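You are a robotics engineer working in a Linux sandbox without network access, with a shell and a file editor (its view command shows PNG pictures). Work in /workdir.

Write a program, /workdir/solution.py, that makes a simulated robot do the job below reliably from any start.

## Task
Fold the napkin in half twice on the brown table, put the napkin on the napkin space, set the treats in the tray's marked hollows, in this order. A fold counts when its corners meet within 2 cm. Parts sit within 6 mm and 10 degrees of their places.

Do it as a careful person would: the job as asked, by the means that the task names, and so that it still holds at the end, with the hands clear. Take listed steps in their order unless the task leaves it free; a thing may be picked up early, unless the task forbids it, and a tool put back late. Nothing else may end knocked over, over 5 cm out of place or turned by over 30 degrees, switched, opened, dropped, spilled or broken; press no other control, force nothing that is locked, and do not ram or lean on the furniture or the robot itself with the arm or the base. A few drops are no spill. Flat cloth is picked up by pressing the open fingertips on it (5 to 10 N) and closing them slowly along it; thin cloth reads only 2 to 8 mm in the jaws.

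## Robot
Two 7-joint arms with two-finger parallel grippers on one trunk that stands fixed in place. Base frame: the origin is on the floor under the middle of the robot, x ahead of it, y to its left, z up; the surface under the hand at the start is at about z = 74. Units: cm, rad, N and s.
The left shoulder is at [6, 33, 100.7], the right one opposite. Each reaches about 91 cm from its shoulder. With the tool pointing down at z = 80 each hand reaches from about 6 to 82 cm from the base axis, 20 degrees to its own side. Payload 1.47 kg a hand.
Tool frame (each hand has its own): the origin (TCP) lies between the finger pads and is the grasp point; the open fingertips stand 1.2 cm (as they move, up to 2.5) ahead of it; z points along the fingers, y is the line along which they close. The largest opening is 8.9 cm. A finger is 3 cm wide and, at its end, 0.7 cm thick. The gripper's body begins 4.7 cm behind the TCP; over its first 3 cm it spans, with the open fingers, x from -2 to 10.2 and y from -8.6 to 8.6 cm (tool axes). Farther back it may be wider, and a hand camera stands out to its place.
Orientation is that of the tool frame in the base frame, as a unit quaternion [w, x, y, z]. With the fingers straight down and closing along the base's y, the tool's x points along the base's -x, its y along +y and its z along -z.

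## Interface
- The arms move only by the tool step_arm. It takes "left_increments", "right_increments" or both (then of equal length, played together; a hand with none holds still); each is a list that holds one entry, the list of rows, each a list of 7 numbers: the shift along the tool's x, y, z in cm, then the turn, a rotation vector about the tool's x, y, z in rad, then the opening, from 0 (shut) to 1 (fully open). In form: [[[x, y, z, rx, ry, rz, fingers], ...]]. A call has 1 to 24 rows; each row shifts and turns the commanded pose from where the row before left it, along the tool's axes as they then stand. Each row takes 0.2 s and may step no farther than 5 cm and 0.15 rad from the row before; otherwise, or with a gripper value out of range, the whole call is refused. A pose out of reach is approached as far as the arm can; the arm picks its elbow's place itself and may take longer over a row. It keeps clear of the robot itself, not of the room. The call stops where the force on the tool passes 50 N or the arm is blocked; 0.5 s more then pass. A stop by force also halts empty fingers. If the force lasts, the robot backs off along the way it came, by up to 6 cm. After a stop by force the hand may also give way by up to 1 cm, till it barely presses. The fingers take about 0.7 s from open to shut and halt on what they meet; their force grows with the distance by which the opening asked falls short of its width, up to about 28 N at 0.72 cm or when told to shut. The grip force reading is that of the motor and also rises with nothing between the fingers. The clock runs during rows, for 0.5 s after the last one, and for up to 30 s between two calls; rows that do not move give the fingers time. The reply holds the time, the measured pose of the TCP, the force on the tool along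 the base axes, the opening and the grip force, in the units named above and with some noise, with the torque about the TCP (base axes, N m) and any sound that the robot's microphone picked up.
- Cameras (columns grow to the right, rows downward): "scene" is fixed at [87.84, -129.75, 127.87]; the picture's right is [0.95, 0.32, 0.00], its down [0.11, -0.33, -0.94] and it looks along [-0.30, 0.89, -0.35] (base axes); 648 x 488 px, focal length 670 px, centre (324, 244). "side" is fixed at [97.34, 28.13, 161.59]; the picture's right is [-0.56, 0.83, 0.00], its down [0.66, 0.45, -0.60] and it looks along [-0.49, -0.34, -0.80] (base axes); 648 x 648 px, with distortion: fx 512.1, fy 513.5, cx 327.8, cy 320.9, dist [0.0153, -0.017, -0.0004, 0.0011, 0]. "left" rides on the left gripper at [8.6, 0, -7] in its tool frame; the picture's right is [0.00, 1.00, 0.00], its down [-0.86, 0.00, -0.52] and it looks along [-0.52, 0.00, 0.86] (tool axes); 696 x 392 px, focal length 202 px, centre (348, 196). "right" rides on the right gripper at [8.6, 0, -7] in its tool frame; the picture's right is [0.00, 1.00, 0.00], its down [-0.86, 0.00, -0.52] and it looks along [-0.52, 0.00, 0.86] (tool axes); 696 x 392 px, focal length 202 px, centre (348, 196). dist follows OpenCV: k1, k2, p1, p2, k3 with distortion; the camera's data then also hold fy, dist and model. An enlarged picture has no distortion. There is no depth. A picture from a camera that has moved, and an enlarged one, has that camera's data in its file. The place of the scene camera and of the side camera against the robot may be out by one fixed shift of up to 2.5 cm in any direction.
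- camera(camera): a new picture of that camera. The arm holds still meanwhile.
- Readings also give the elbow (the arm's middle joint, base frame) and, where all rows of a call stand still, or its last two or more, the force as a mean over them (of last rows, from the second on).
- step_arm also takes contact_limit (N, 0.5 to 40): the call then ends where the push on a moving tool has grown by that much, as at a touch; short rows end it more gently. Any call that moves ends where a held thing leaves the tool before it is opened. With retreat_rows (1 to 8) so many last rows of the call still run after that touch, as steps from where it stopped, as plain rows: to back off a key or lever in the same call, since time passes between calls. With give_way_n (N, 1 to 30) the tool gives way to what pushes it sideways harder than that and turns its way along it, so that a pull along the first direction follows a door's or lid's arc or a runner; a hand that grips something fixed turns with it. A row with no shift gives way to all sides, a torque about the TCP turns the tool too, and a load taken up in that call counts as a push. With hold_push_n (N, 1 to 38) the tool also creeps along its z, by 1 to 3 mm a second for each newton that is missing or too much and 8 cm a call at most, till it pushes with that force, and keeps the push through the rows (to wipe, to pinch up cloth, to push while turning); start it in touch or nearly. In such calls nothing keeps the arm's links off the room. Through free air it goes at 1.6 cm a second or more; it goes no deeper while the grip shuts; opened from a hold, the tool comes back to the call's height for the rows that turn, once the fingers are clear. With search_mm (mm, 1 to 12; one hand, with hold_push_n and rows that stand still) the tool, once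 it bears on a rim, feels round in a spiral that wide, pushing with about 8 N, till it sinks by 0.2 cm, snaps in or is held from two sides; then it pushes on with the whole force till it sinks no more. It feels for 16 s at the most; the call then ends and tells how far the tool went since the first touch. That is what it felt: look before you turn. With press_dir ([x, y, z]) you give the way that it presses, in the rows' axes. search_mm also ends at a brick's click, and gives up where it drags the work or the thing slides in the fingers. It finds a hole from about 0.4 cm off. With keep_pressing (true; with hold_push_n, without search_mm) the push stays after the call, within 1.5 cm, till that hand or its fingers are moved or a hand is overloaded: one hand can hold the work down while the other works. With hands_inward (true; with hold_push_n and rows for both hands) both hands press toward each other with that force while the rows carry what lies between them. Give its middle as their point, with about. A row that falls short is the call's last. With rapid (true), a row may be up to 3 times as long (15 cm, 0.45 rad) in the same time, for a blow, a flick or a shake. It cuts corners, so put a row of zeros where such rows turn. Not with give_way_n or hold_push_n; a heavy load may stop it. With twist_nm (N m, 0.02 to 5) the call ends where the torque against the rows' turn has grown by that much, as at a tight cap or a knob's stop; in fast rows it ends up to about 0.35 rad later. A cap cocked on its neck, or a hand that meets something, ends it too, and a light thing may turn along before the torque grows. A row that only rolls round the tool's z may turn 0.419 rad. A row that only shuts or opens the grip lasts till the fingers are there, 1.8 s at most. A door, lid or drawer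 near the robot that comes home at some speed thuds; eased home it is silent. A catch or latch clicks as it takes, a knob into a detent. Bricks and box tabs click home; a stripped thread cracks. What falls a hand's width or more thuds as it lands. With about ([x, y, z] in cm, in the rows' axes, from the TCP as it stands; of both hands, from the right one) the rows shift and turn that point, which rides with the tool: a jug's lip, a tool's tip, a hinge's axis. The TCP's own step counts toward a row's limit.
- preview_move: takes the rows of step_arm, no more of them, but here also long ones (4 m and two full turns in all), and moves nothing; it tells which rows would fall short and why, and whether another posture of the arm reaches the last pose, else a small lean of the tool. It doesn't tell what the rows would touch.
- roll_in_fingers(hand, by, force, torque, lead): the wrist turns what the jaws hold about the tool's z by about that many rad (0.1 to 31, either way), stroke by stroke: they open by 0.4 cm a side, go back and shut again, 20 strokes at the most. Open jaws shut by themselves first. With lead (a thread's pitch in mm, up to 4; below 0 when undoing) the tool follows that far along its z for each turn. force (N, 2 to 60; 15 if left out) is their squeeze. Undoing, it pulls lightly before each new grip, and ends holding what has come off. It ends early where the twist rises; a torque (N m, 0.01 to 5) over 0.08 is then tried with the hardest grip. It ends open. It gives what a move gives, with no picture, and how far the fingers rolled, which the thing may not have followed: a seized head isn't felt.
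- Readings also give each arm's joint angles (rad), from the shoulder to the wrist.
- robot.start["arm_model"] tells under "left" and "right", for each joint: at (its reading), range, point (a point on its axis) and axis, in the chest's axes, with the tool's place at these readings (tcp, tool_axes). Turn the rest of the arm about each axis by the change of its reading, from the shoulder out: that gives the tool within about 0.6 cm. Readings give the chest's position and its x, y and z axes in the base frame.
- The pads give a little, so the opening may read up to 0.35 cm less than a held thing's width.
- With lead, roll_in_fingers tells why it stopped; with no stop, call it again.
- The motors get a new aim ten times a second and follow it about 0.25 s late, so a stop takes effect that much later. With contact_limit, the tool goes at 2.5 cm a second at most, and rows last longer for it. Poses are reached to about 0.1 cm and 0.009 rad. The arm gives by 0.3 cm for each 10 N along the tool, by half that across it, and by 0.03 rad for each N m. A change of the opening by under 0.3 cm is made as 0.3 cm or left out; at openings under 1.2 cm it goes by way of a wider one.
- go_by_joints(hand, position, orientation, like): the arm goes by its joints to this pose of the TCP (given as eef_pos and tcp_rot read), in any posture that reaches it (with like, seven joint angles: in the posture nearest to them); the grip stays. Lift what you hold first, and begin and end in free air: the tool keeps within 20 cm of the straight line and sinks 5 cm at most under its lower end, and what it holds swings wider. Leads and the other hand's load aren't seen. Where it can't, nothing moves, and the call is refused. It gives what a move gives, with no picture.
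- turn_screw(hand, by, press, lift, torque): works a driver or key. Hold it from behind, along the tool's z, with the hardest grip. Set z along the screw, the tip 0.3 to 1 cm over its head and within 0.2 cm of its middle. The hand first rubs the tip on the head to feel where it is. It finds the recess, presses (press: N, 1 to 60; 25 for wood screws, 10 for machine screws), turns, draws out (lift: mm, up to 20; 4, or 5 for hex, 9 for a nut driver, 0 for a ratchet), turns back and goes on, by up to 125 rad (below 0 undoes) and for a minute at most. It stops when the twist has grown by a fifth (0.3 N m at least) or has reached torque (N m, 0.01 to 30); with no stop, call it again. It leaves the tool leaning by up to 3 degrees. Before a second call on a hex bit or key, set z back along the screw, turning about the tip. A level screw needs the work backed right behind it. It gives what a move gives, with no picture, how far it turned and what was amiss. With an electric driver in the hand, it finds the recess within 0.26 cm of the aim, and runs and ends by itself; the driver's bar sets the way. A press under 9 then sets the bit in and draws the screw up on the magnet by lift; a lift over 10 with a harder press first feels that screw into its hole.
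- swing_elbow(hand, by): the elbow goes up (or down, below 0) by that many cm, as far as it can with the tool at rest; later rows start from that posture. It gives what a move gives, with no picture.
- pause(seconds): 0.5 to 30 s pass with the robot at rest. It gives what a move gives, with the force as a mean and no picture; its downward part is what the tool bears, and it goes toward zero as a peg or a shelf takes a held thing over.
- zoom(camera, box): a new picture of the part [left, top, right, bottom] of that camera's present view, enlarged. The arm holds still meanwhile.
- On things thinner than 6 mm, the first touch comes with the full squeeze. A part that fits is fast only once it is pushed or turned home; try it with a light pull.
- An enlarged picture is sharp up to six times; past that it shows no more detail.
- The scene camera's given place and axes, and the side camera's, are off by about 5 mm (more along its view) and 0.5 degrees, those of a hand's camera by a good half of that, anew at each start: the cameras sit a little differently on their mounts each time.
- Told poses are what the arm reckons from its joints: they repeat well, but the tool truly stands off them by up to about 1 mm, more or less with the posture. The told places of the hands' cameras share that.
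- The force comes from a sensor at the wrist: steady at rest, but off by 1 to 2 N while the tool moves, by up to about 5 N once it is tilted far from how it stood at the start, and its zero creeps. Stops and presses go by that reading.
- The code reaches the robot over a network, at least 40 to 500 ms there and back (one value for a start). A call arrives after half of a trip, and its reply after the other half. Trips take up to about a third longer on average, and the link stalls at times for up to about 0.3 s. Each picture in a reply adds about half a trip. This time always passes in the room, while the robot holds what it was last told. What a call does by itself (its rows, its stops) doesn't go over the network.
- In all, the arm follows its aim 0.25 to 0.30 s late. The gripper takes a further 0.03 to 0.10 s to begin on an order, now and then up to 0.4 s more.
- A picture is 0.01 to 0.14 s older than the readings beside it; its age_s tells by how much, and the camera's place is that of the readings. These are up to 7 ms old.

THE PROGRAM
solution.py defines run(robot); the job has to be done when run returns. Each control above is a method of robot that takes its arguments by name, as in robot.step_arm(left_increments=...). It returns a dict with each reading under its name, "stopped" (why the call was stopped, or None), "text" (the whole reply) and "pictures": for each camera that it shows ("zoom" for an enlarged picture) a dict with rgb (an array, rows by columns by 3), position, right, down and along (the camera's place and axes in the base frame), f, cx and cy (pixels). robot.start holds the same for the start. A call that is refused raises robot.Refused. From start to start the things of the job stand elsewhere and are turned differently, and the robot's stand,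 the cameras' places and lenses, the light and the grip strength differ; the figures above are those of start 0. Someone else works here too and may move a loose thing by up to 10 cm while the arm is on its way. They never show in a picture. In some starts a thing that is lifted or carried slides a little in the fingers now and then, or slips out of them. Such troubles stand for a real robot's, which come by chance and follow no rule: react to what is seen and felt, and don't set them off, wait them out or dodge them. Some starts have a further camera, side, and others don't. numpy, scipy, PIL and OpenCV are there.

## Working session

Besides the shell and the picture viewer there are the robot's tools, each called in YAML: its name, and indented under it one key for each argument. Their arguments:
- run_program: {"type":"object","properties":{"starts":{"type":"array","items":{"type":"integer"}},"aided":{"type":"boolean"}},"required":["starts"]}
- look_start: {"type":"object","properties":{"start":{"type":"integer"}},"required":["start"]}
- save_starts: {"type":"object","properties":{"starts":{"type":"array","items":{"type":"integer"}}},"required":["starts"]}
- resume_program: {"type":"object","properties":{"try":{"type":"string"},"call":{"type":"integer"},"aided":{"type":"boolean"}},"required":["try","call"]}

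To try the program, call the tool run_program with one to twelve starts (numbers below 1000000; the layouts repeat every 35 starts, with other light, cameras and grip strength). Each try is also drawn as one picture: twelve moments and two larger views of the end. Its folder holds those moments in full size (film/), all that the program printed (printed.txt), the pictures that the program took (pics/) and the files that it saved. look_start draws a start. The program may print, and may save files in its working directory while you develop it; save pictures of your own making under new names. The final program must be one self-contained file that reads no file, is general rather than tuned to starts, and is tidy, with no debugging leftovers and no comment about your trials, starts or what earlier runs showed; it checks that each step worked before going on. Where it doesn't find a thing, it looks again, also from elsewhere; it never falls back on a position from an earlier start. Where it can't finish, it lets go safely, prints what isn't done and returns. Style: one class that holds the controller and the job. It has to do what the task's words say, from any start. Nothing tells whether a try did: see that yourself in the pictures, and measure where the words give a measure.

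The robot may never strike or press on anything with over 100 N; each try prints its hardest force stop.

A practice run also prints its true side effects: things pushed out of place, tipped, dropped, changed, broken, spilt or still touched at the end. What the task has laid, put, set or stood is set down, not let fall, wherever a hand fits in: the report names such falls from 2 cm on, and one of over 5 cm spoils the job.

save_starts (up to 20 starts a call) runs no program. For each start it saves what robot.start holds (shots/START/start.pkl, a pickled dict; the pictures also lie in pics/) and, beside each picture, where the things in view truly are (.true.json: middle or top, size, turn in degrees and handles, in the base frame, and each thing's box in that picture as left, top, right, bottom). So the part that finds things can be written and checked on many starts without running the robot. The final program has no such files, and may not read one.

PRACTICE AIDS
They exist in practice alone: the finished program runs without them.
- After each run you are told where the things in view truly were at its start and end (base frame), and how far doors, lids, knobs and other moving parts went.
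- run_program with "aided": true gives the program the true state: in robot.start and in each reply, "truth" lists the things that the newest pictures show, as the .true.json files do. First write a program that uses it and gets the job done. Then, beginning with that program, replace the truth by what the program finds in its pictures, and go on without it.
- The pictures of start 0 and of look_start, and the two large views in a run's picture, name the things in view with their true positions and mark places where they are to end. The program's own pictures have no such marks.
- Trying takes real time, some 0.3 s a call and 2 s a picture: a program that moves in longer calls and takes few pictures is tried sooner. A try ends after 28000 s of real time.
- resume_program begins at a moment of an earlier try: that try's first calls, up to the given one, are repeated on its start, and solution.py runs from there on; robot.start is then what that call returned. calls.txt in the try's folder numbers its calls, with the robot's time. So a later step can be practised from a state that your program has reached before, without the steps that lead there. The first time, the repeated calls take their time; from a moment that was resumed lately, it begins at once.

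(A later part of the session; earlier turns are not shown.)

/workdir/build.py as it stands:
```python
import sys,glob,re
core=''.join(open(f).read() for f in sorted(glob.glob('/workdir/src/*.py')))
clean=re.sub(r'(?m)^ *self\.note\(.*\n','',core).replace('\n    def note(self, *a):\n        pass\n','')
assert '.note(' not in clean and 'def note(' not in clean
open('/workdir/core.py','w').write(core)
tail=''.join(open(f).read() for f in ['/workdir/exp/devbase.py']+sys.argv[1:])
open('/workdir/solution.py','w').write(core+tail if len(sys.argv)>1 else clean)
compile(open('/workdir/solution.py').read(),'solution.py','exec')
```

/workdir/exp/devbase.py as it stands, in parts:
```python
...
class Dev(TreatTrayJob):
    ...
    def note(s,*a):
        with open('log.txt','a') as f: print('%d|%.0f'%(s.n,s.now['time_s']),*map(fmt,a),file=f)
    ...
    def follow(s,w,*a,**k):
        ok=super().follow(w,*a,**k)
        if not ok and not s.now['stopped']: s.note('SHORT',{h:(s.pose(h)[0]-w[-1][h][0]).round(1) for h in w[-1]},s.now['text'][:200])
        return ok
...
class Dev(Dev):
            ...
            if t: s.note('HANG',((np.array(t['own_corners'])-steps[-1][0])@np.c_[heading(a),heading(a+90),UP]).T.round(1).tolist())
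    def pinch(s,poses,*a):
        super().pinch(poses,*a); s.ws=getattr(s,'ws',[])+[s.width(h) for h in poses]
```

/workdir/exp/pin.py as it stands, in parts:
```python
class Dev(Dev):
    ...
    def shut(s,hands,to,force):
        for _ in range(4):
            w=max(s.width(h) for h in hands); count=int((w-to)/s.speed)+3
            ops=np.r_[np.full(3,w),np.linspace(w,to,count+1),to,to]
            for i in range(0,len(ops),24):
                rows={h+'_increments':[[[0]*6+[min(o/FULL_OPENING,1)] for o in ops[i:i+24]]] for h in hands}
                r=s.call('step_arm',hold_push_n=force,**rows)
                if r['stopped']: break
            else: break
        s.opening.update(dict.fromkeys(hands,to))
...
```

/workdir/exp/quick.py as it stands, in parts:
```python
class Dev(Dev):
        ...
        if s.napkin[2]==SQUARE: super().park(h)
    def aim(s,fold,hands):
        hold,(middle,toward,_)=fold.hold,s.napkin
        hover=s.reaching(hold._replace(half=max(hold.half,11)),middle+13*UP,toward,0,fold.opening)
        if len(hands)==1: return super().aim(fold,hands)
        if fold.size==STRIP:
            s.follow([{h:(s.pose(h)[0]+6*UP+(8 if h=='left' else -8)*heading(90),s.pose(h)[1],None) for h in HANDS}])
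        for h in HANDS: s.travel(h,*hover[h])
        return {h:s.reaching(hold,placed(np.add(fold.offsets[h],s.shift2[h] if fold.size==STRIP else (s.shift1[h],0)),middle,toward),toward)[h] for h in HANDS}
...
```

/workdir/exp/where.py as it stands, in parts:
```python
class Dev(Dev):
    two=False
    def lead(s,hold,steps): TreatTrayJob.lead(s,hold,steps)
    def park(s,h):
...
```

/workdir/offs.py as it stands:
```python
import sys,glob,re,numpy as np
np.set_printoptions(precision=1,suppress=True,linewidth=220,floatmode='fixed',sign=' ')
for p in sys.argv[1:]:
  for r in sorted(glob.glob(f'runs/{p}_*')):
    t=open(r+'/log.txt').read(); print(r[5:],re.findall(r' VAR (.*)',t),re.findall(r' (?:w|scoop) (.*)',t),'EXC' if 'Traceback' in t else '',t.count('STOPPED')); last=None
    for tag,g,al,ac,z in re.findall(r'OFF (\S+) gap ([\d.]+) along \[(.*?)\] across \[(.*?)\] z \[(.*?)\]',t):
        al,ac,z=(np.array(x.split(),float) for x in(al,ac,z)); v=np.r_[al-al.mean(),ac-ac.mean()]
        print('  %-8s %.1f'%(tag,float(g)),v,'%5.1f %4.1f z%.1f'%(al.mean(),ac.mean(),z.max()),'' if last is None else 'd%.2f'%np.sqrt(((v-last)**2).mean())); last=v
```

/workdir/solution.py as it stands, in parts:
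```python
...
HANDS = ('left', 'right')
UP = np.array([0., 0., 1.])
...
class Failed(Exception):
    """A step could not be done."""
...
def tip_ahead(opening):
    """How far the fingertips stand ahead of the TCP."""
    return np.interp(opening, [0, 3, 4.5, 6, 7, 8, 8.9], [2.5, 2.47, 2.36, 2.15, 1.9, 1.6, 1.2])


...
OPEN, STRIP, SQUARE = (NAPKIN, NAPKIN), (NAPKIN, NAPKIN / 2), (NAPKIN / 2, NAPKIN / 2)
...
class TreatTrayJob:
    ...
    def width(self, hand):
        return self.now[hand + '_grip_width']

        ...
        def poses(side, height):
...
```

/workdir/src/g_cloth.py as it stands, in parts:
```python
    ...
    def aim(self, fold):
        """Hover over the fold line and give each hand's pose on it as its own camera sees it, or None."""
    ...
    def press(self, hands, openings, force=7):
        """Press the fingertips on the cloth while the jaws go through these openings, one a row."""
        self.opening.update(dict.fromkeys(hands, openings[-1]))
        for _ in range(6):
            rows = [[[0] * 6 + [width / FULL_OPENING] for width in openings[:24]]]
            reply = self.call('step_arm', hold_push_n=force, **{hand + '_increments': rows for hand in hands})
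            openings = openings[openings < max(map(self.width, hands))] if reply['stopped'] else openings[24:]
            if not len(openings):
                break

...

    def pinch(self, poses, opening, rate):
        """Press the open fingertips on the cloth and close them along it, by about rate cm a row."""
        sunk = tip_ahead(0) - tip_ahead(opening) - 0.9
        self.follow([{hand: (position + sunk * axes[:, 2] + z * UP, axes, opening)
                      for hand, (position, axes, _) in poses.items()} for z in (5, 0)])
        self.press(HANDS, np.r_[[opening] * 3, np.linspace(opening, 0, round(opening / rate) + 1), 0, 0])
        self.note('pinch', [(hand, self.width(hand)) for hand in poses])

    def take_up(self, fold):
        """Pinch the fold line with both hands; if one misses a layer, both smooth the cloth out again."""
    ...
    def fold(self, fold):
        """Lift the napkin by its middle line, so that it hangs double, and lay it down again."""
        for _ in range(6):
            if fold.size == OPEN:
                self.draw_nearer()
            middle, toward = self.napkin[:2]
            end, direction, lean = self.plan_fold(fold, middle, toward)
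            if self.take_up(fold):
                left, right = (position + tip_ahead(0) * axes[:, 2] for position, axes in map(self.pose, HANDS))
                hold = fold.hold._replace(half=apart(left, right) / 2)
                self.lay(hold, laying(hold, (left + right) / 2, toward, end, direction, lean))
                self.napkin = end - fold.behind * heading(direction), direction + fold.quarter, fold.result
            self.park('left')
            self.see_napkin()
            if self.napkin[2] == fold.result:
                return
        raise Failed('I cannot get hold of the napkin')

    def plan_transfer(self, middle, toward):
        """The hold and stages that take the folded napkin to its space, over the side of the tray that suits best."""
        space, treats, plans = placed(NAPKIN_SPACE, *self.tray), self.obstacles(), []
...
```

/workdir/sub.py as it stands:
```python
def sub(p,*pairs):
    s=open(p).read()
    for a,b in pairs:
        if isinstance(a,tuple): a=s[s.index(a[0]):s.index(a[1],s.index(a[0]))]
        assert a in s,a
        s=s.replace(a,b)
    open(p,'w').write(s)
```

run_program:
  starts: [2240,2244,2247,2249,2253,2257,2275,2279,2282,2284,2288,2292]
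  aided: true

```text
start 2240: the program ran to its end; ended at 10 s after 4 calls; force stops 0; side effects: none; picture: runs/062_start2240/film.png
truly, at the start (base frame, cm): napkin middle [50.6, 17.4, 74.2], its own corners [[34.8, 33.2, 74.0], [34.2, 2.1, 74.0], [66.2, 1.1, 74.1], [66.8, 33.1, 74.0]], 100% lying open; brown table top [66.0, -5.0, 74.0], turned -90.0 degrees; napkin space top [47.1, -22.0, 74.8], turned -94.0 degrees; wooden treat tray middle [46.5, -31.1, 74.9], turned -94.0 degrees; small milk bottle middle [65.7, -58.3, 79.2], turned 145.0 degrees; mince pie middle [78.3, -30.0, 75.4], turned -69.0 degrees; small orange middle [68.8, -30.3, 76.2], turned 134.0 degrees; small apple middle [78.0, -13.7, 76.4], turned -91.0 degrees; carrot middle [64.8, -11.9, 75.1], turned 25.0 degrees
truly, at the end (base frame, cm): napkin middle [50.6, 17.4, 74.2], its own corners [[34.8, 33.2, 74.0], [34.2, 2.1, 74.0], [66.2, 1.1, 74.1], [66.8, 33.1, 74.0]], 100% lying open; brown table top [66.0, -5.0, 74.0], turned -90.0 degrees; napkin space top [47.1, -22.0, 74.8], turned -94.0 degrees; wooden treat tray middle [46.5, -31.1, 74.9], turned -94.0 degrees; small milk bottle middle [65.7, -58.3, 79.2], turned 145.0 degrees; mince pie middle [78.3, -30.0, 75.4], turned -69.0 degrees; small orange middle [68.8, -30.3, 76.2], turned 134.0 degrees; small apple middle [78.0, -13.7, 76.4], turned -91.0 degrees; carrot middle [64.8, -11.9, 75.1], turned 25.0 degrees
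EXC TypeError("Dev.aim() missing 1 required positional argument: 'hands'")

start 2244: the program ran to its end; ended at 10 s after 4 calls; force stops 0; side effects: none; picture: runs/062_start2244/film.png
truly, at the start (base frame, cm): napkin middle [47.6, 19.6, 74.2], its own corners [[37.4, 39.5, 74.0], [27.4, 10.0, 74.0], [57.5, -0.6, 74.1], [67.8, 29.7, 74.0]], 100% lying open; brown table top [61.0, -5.0, 74.0], turned -90.0 degrees; napkin space top [41.6, -18.1, 74.8], turned -90.0 degrees; wooden treat tray middle [41.6, -27.2, 74.9], turned -90.0 degrees; small milk bottle middle [67.2, -25.6, 79.2], turned 177.0 degrees; mince pie middle [73.5, -44.6, 75.4], turned 123.0 degrees; small orange middle [60.3, -48.5, 76.2], turned 57.0 degrees; small apple middle [58.7, -37.7, 76.4], turned -168.0 degrees; carrot middle [69.2, -11.1, 75.1], turned 17.0 degrees
truly, at the end (base frame, cm): napkin middle [47.6, 19.6, 74.2], its own corners [[37.4, 39.5, 74.0], [27.4, 10.0, 74.0], [57.5, -0.6, 74.1], [67.8, 29.7, 74.0]], 100% lying open; brown table top [61.0, -5.0, 74.0], turned -90.0 degrees; napkin space top [41.6, -18.1, 74.8], turned -90.0 degrees; wooden treat tray middle [41.6, -27.2, 74.9], turned -90.0 degrees; small milk bottle middle [67.2, -25.6, 79.2], turned 177.0 degrees; mince pie middle [73.5, -44.6, 75.4], turned 123.0 degrees; small orange middle [60.3, -48.5, 76.2], turned 57.0 degrees; small apple middle [58.7, -37.7, 76.4], turned -168.0 degrees; carrot middle [69.2, -11.1, 75.1], turned 17.0 degrees
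EXC TypeError("Dev.aim() missing 1 required positional argument: 'hands'")

start 2247: the program ran to its end; ended at 9 s after 4 calls; force stops 0; side effects: none; picture: runs/062_start2247/film.png
truly, at the start (base frame, cm): napkin middle [56.4, 20.9, 74.2], its own corners [[35.8, 29.6, 74.0], [47.0, 0.6, 74.0], [77.0, 11.8, 74.1], [65.4, 41.6, 74.0]], 100% lying open; brown table top [66.0, -5.0, 74.0], turned -90.0 degrees; napkin space top [44.4, -21.4, 74.8], turned -87.0 degrees; wooden treat tray middle [44.8, -30.5, 74.9], turned -87.0 degrees; small milk bottle middle [65.6, -55.0, 79.2], turned 137.0 degrees; mince pie middle [64.4, -28.0, 75.4], turned -146.0 degrees; small orange middle [66.1, -45.3, 76.2], turned 88.0 degrees; small apple middle [81.1, -13.1, 76.4], turned 45.0 degrees; carrot middle [69.7, -16.3, 75.1], turned -17.0 degrees
truly, at the end (base frame, cm): napkin middle [56.4, 20.9, 74.2], its own corners [[35.8, 29.6, 74.0], [47.0, 0.6, 74.0], [77.0, 11.8, 74.1], [65.4, 41.6, 74.0]], 100% lying open; brown table top [66.0, -5.0, 74.0], turned -90.0 degrees; napkin space top [44.4, -21.4, 74.8], turned -87.0 degrees; wooden treat tray middle [44.8, -30.5, 74.9], turned -87.0 degrees; small milk bottle middle [65.6, -55.0, 79.2], turned 137.0 degrees; mince pie middle [64.4, -28.0, 75.4], turned -146.0 degrees; small orange middle [66.1, -45.3, 76.2], turned 88.0 degrees; small apple middle [81.1, -13.1, 76.4], turned 45.0 degrees; carrot middle [69.7, -16.3, 75.1], turned -17.0 degrees
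EXC TypeError("Dev.aim() missing 1 required positional argument: 'hands'")

start 2249: the program ran to its end; ended at 9 s after 4 calls; force stops 0; side effects: none; picture: runs/062_start2249/film.png
truly, at the start (base frame, cm): napkin middle [44.9, 19.4, 74.2], its own corners [[28.6, 34.8, 74.0], [29.0, 3.7, 74.0], [60.9, 3.6, 74.1], [60.6, 35.6, 74.0]], 100% lying open; brown table top [61.0, -5.0, 74.0], turned -90.0 degrees; napkin space top [40.6, -24.9, 74.8], turned -90.0 degrees; wooden treat tray middle [40.7, -34.0, 74.9], turned -90.0 degrees; small milk bottle middle [58.3, -16.3, 79.2], turned -78.0 degrees; mince pie middle [67.8, -21.0, 75.4], turned -178.0 degrees; small orange middle [61.1, -39.9, 76.2], turned 114.0 degrees; small apple middle [58.9, -31.1, 76.4], turned -89.0 degrees; carrot middle [68.6, -6.7, 75.1], turned 22.0 degrees
truly, at the end (base frame, cm): napkin middle [44.9, 19.4, 74.2], its own corners [[28.6, 34.8, 74.0], [29.0, 3.7, 74.0], [60.9, 3.6, 74.1], [60.6, 35.6, 74.0]], 100% lying open; brown table top [61.0, -5.0, 74.0], turned -90.0 degrees; napkin space top [40.6, -24.9, 74.8], turned -90.0 degrees; wooden treat tray middle [40.7, -34.0, 74.9], turned -90.0 degrees; small milk bottle middle [58.3, -16.3, 79.2], turned -78.0 degrees; mince pie middle [67.8, -21.0, 75.4], turned -178.0 degrees; small orange middle [61.1, -39.9, 76.2], turned 114.0 degrees; small apple middle [58.9, -31.1, 76.4], turned -89.0 degrees; carrot middle [68.6, -6.7, 75.1], turned 22.0 degrees
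EXC TypeError("Dev.aim() missing 1 required positional argument: 'hands'")

start 2253: the program ran to its end; ended at 10 s after 4 calls; force stops 0; side effects: none; picture: runs/062_start2253/film.png
truly, at the start (base frame, cm): napkin middle [45.9, 22.8, 74.2], its own corners [[30.1, 38.6, 74.0], [29.5, 7.5, 74.0], [61.5, 6.5, 74.1], [62.1, 38.5, 74.0]], 100% lying open; brown table top [61.0, 0.0, 74.0], turned -90.0 degrees; napkin space top [40.8, -21.6, 74.8], turned -90.0 degrees; wooden treat tray middle [40.9, -30.7, 74.9], turned -90.0 degrees; small milk bottle middle [57.3, -31.9, 79.2], turned -167.0 degrees; mince pie middle [74.8, -19.9, 75.4], turned 97.0 degrees; small orange middle [61.0, -40.3, 76.2], turned 40.0 degrees; small apple middle [59.8, -19.2, 76.4], turned -102.0 degrees; carrot middle [59.8, -5.9, 75.1], turned -30.0 degrees
truly, at the end (base frame, cm): napkin middle [45.9, 22.8, 74.2], its own corners [[30.1, 38.6, 74.0], [29.5, 7.5, 74.0], [61.5, 6.5, 74.1], [62.1, 38.5, 74.0]], 100% lying open; brown table top [61.0, 0.0, 74.0], turned -90.0 degrees; napkin space top [40.8, -21.6, 74.8], turned -90.0 degrees; wooden treat tray middle [40.9, -30.7, 74.9], turned -90.0 degrees; small milk bottle middle [57.3, -31.9, 79.2], turned -167.0 degrees; mince pie middle [74.8, -19.9, 75.4], turned 97.0 degrees; small orange middle [61.0, -40.3, 76.2], turned 40.0 degrees; small apple middle [59.8, -19.2, 76.4], turned -102.0 degrees; carrot middle [59.8, -5.9, 75.1], turned -30.0 degrees
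EXC TypeError("Dev.aim() missing 1 required positional argument: 'hands'")

start 2257: the program ran to its end; ended at 9 s after 4 calls; force stops 0; side effects: none; picture: runs/062_start2257/film.png
truly, at the start (base frame, cm): napkin middle [51.4, 19.6, 74.2], its own corners [[35.4, 35.3, 74.0], [35.2, 4.2, 74.0], [67.2, 3.5, 74.1], [67.4, 35.5, 74.0]], 100% lying open; brown table top [61.0, -5.0, 74.0], turned -90.0 degrees; napkin space top [44.2, -21.9, 74.8], turned -89.0 degrees; wooden treat tray middle [44.4, -31.1, 74.9], turned -89.0 degrees; small milk bottle middle [69.4, -26.7, 79.2], turned -13.0 degrees; mince pie middle [74.9, -14.7, 75.4], turned 24.0 degrees; small orange middle [72.7, -51.7, 76.2], turned -154.0 degrees; small apple middle [76.5, -5.8, 76.4], turned 55.0 degrees; carrot middle [62.2, -12.5, 75.1], turned 17.0 degrees
truly, at the end (base frame, cm): napkin middle [51.4, 19.6, 74.2], its own corners [[35.4, 35.3, 74.0], [35.2, 4.2, 74.0], [67.2, 3.5, 74.1], [67.4, 35.5, 74.0]], 100% lying open; brown table top [61.0, -5.0, 74.0], turned -90.0 degrees; napkin space top [44.2, -21.9, 74.8], turned -89.0 degrees; wooden treat tray middle [44.4, -31.1, 74.9], turned -89.0 degrees; small milk bottle middle [69.4, -26.7, 79.2], turned -13.0 degrees; mince pie middle [74.9, -14.7, 75.4], turned 24.0 degrees; small orange middle [72.7, -51.7, 76.2], turned -154.0 degrees; small apple middle [76.5, -5.8, 76.4], turned 55.0 degrees; carrot middle [62.2, -12.5, 75.1], turned 17.0 degrees
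EXC TypeError("Dev.aim() missing 1 required positional argument: 'hands'")

start 2275: the program ran to its end; ended at 10 s after 4 calls; force stops 0; side effects: none; picture: runs/062_start2275/film.png
truly, at the start (base frame, cm): napkin middle [50.6, 17.4, 74.2], its own corners [[34.8, 33.2, 74.0], [34.2, 2.1, 74.0], [66.2, 1.1, 74.1], [66.8, 33.1, 74.0]], 100% lying open; brown table top [66.0, -5.0, 74.0], turned -90.0 degrees; napkin space top [47.1, -22.0, 74.8], turned -94.0 degrees; wooden treat tray middle [46.5, -31.1, 74.9], turned -94.0 degrees; small milk bottle middle [65.7, -58.3, 79.2], turned 145.0 degrees; mince pie middle [78.3, -30.0, 75.4], turned -69.0 degrees; small orange middle [68.8, -30.3, 76.2], turned 134.0 degrees; small apple middle [78.0, -13.7, 76.4], turned -91.0 degrees; carrot middle [64.8, -11.9, 75.1], turned 25.0 degrees
truly, at the end (base frame, cm): napkin middle [50.6, 17.4, 74.2], its own corners [[34.8, 33.2, 74.0], [34.2, 2.1, 74.0], [66.2, 1.1, 74.1], [66.8, 33.1, 74.0]], 100% lying open; brown table top [66.0, -5.0, 74.0], turned -90.0 degrees; napkin space top [47.1, -22.0, 74.8], turned -94.0 degrees; wooden treat tray middle [46.5, -31.1, 74.9], turned -94.0 degrees; small milk bottle middle [65.7, -58.3, 79.2], turned 145.0 degrees; mince pie middle [78.3, -30.0, 75.4], turned -69.0 degrees; small orange middle [68.8, -30.3, 76.2], turned 134.0 degrees; small apple middle [78.0, -13.7, 76.4], turned -91.0 degrees; carrot middle [64.8, -11.9, 75.1], turned 25.0 degrees
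EXC TypeError("Dev.aim() missing 1 required positional argument: 'hands'")

start 2279: the program ran to its end; ended at 10 s after 4 calls; force stops 0; side effects: none; picture: runs/062_start2279/film.png
truly, at the start (base frame, cm): napkin middle [47.6, 19.6, 74.2], its own corners [[37.3, 39.5, 74.0], [27.4, 10.0, 74.0], [57.5, -0.6, 74.1], [67.8, 29.7, 74.0]], 100% lying open; brown table top [61.0, -5.0, 74.0], turned -90.0 degrees; napkin space top [41.6, -18.1, 74.8], turned -90.0 degrees; wooden treat tray middle [41.6, -27.2, 74.9], turned -90.0 degrees; small milk bottle middle [67.2, -25.6, 79.2], turned 177.0 degrees; mince pie middle [73.5, -44.5, 75.4], turned 123.0 degrees; small orange middle [60.3, -48.5, 76.2], turned 57.0 degrees; small apple middle [58.7, -37.7, 76.4], turned -168.0 degrees; carrot middle [69.2, -11.0, 75.1], turned 17.0 degrees
truly, at the end (base frame, cm): napkin middle [47.6, 19.6, 74.2], its own corners [[37.3, 39.5, 74.0], [27.4, 10.0, 74.0], [57.5, -0.6, 74.1], [67.8, 29.7, 74.0]], 100% lying open; brown table top [61.0, -5.0, 74.0], turned -90.0 degrees; napkin space top [41.6, -18.1, 74.8], turned -90.0 degrees; wooden treat tray middle [41.6, -27.2, 74.9], turned -90.0 degrees; small milk bottle middle [67.2, -25.6, 79.2], turned 177.0 degrees; mince pie middle [73.5, -44.5, 75.4], turned 123.0 degrees; small orange middle [60.3, -48.5, 76.2], turned 57.0 degrees; small apple middle [58.7, -37.7, 76.4], turned -168.0 degrees; carrot middle [69.2, -11.0, 75.1], turned 17.0 degrees
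EXC TypeError("Dev.aim() missing 1 required positional argument: 'hands'")

start 2282: the program ran to its end; ended at 11 s after 4 calls; force stops 0; side effects: none; picture: runs/062_start2282/film.png
truly, at the start (base frame, cm): napkin middle [56.4, 20.9, 74.2], its own corners [[35.8, 29.6, 74.0], [47.0, 0.6, 74.0], [77.0, 11.8, 74.1], [65.4, 41.6, 74.0]], 100% lying open; brown table top [66.0, -5.0, 74.0], turned -90.0 degrees; napkin space top [44.4, -21.4, 74.8], turned -87.0 degrees; wooden treat tray middle [44.8, -30.5, 74.9], turned -87.0 degrees; small milk bottle middle [65.6, -55.0, 79.2], turned 137.0 degrees; mince pie middle [64.4, -28.0, 75.4], turned -146.0 degrees; small orange middle [66.2, -45.2, 76.2], turned 88.0 degrees; small apple middle [81.1, -13.1, 76.4], turned 45.0 degrees; carrot middle [69.7, -16.3, 75.1], turned -17.0 degrees
truly, at the end (base frame, cm): napkin middle [56.4, 20.9, 74.2], its own corners [[35.8, 29.6, 74.0], [47.0, 0.6, 74.0], [77.0, 11.8, 74.1], [65.4, 41.6, 74.0]], 100% lying open; brown table top [66.0, -5.0, 74.0], turned -90.0 degrees; napkin space top [44.4, -21.4, 74.8], turned -87.0 degrees; wooden treat tray middle [44.8, -30.5, 74.9], turned -87.0 degrees; small milk bottle middle [65.6, -55.0, 79.2], turned 137.0 degrees; mince pie middle [64.4, -28.0, 75.4], turned -146.0 degrees; small orange middle [66.2, -45.2, 76.2], turned 88.0 degrees; small apple middle [81.1, -13.1, 76.4], turned 45.0 degrees; carrot middle [69.7, -16.3, 75.1], turned -17.0 degrees
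EXC TypeError("Dev.aim() missing 1 required positional argument: 'hands'")

start 2284: the program ran to its end; ended at 10 s after 4 calls; force stops 0; side effects: none; picture: runs/062_start2284/film.png
truly, at the start (base frame, cm): napkin middle [44.9, 19.4, 74.2], its own corners [[28.7, 34.8, 74.0], [29.0, 3.7, 74.0], [60.9, 3.6, 74.1], [60.6, 35.5, 74.0]], 100% lying open; brown table top [61.0, -5.0, 74.0], turned -90.0 degrees; napkin space top [40.6, -24.9, 74.8], turned -90.0 degrees; wooden treat tray middle [40.6, -34.0, 74.9], turned -90.0 degrees; small milk bottle middle [58.3, -16.3, 79.2], turned -78.0 degrees; mince pie middle [67.8, -21.0, 75.4], turned -178.0 degrees; small orange middle [61.1, -39.9, 76.2], turned 114.0 degrees; small apple middle [58.9, -31.1, 76.4], turned -89.0 degrees; carrot middle [68.6, -6.7, 75.1], turned 22.0 degrees
truly, at the end (base frame, cm): napkin middle [44.9, 19.4, 74.2], its own corners [[28.7, 34.8, 74.0], [29.0, 3.7, 74.0], [60.9, 3.6, 74.1], [60.6, 35.5, 74.0]], 100% lying open; brown table top [61.0, -5.0, 74.0], turned -90.0 degrees; napkin space top [40.6, -24.9, 74.8], turned -90.0 degrees; wooden treat tray middle [40.6, -34.0, 74.9], turned -90.0 degrees; small milk bottle middle [58.3, -16.3, 79.2], turned -78.0 degrees; mince pie middle [67.8, -21.0, 75.4], turned -178.0 degrees; small orange middle [61.1, -39.9, 76.2], turned 114.0 degrees; small apple middle [58.9, -31.1, 76.4], turned -89.0 degrees; carrot middle [68.6, -6.7, 75.1], turned 22.0 degrees
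EXC TypeError("Dev.aim() missing 1 required positional argument: 'hands'")

start 2288: the program ran to its end; ended at 10 s after 4 calls; force stops 0; side effects: none; picture: runs/062_start2288/film.png
truly, at the start (base frame, cm): napkin middle [45.9, 22.8, 74.2], its own corners [[30.1, 38.6, 74.0], [29.5, 7.5, 74.0], [61.5, 6.5, 74.1], [62.1, 38.5, 74.0]], 100% lying open; brown table top [61.0, 0.0, 74.0], turned -90.0 degrees; napkin space top [40.8, -21.6, 74.8], turned -90.0 degrees; wooden treat tray middle [40.9, -30.7, 74.9], turned -90.0 degrees; small milk bottle middle [57.3, -31.9, 79.2], turned -167.0 degrees; mince pie middle [74.8, -19.9, 75.4], turned 97.0 degrees; small orange middle [61.0, -40.3, 76.2], turned 40.0 degrees; small apple middle [59.8, -19.2, 76.4], turned -102.0 degrees; carrot middle [59.8, -5.9, 75.1], turned -30.0 degrees
truly, at the end (base frame, cm): napkin middle [45.9, 22.8, 74.2], its own corners [[30.1, 38.6, 74.0], [29.5, 7.5, 74.0], [61.5, 6.5, 74.1], [62.1, 38.5, 74.0]], 100% lying open; brown table top [61.0, 0.0, 74.0], turned -90.0 degrees; napkin space top [40.8, -21.6, 74.8], turned -90.0 degrees; wooden treat tray middle [40.9, -30.7, 74.9], turned -90.0 degrees; small milk bottle middle [57.3, -31.9, 79.2], turned -167.0 degrees; mince pie middle [74.8, -19.9, 75.4], turned 97.0 degrees; small orange middle [61.0, -40.3, 76.2], turned 40.0 degrees; small apple middle [59.8, -19.2, 76.4], turned -102.0 degrees; carrot middle [59.8, -5.9, 75.1], turned -30.0 degrees
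EXC TypeError("Dev.aim() missing 1 required positional argument: 'hands'")

start 2292: the program ran to its end; ended at 11 s after 4 calls; force stops 0; side effects: none; picture: runs/062_start2292/film.png
truly, at the start (base frame, cm): napkin middle [51.4, 19.6, 74.2], its own corners [[35.4, 35.3, 74.0], [35.2, 4.2, 74.0], [67.2, 3.5, 74.1], [67.4, 35.5, 74.0]], 100% lying open; brown table top [61.0, -5.0, 74.0], turned -90.0 degrees; napkin space top [44.2, -21.9, 74.8], turned -89.0 degrees; wooden treat tray middle [44.4, -31.1, 74.9], turned -89.0 degrees; small milk bottle middle [69.4, -26.7, 79.2], turned -13.0 degrees; mince pie middle [74.9, -14.7, 75.4], turned 24.0 degrees; small orange middle [72.7, -51.7, 76.2], turned -154.0 degrees; small apple middle [76.5, -5.7, 76.4], turned 55.0 degrees; carrot middle [62.2, -12.4, 75.1], turned 17.0 degrees; white greeting card middle [87.0, -51.0, 79.3], turned -106.0 degrees; blue greeting card middle [87.0, 7.0, 79.3], turned -81.0 degrees; green greeting card middle [87.0, 23.0, 79.3], turned -96.0 degrees
truly, at the end (base frame, cm): napkin middle [51.4, 19.6, 74.2], its own corners [[35.4, 35.3, 74.0], [35.2, 4.2, 74.0], [67.2, 3.5, 74.1], [67.4, 35.5, 74.0]], 100% lying open; brown table top [61.0, -5.0, 74.0], turned -90.0 degrees; napkin space top [44.2, -21.9, 74.8], turned -89.0 degrees; wooden treat tray middle [44.4, -31.1, 74.9], turned -89.0 degrees; small milk bottle middle [69.4, -26.7, 79.2], turned -13.0 degrees; mince pie middle [74.9, -14.7, 75.4], turned 24.0 degrees; small orange middle [72.7, -51.7, 76.2], turned -154.0 degrees; small apple middle [76.5, -5.7, 76.4], turned 55.0 degrees; carrot middle [62.2, -12.4, 75.1], turned 17.0 degrees
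EXC TypeError("Dev.aim() missing 1 required positional argument: 'hands'")
```

```bash
cd /workdir && python offs.py 062
```

```text
062_start2240 ['one'] [] EXC 0
062_start2244 ['one'] [] EXC 0
062_start2247 ['one'] [] EXC 0
062_start2249 ['one'] [] EXC 0
062_start2253 ['one'] [] EXC 0
062_start2257 ['one'] [] EXC 0
062_start2275 ['two'] [] EXC 0
062_start2279 ['two'] [] EXC 0
062_start2282 ['two'] [] EXC 0
062_start2284 ['two'] [] EXC 0
062_start2288 ['two'] [] EXC 0
062_start2292 ['two'] [] EXC 0
```

```bash
cd /workdir && python - <<'E'
from sub import sub
sub('exp/quick.py',('def aim(s,fold,hands):','def aim(s,fold):'),("        if len(hands)==1: return super().aim(fold,hands)\n",""))
sub('src/g_cloth.py',
 (('    def pinch(self','    def lead('),'''    def pinch(self, fold, poses):
        """Press the open fingertips on the cloth and close them; if one hand misses, both smooth it and try again."""
        sunk = tip_ahead(0) - tip_ahead(fold.opening) - 0.9
        self.follow([{hand: (position + sunk * axes[:, 2] + z * UP, axes, fold.opening)
                      for hand, (position, axes, _) in poses.items()} for z in (5, 0)])
        closing = np.linspace(fold.opening, 0, round(fold.opening / fold.rate) + 1)
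        for _ in range(4):
            self.press(HANDS, np.r_[[fold.opening] * 3, closing, 0, 0])
            self.note('pinch', [(hand, self.width(hand)) for hand in poses])
            if all(fold.least <= self.width(hand) < 1 for hand in HANDS):
                return
            self.press(HANDS, np.linspace(1.2, fold.opening, 16))
        raise Failed('I cannot get hold of the napkin')

'''),
 ("            if self.take_up(fold):\n","            if poses := self.aim(fold):\n                self.pinch(fold, poses)\n"),
 ("for _ in range(6):\n            if fold.size == OPEN","for _ in range(4):\n            if fold.size == OPEN"),
 ("""                return
        raise Failed('I cannot get hold of the napkin')

    def plan_transfer""","""                return
        raise Failed('I cannot see where to take hold of the napkin')

    def plan_transfer"""))
sub('exp/devbase.py',("def pinch(s,poses,*a):\n        super().pinch(poses,*a);","def pinch(s,fold,poses):\n        super().pinch(fold,poses);"))
E
python build.py exp/quick.py exp/where.py; python -m pyflakes solution.py 2>&1 | grep -v "redefinition\|imported but" | head
```

```text
python3.13: No module named pyflakes
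```

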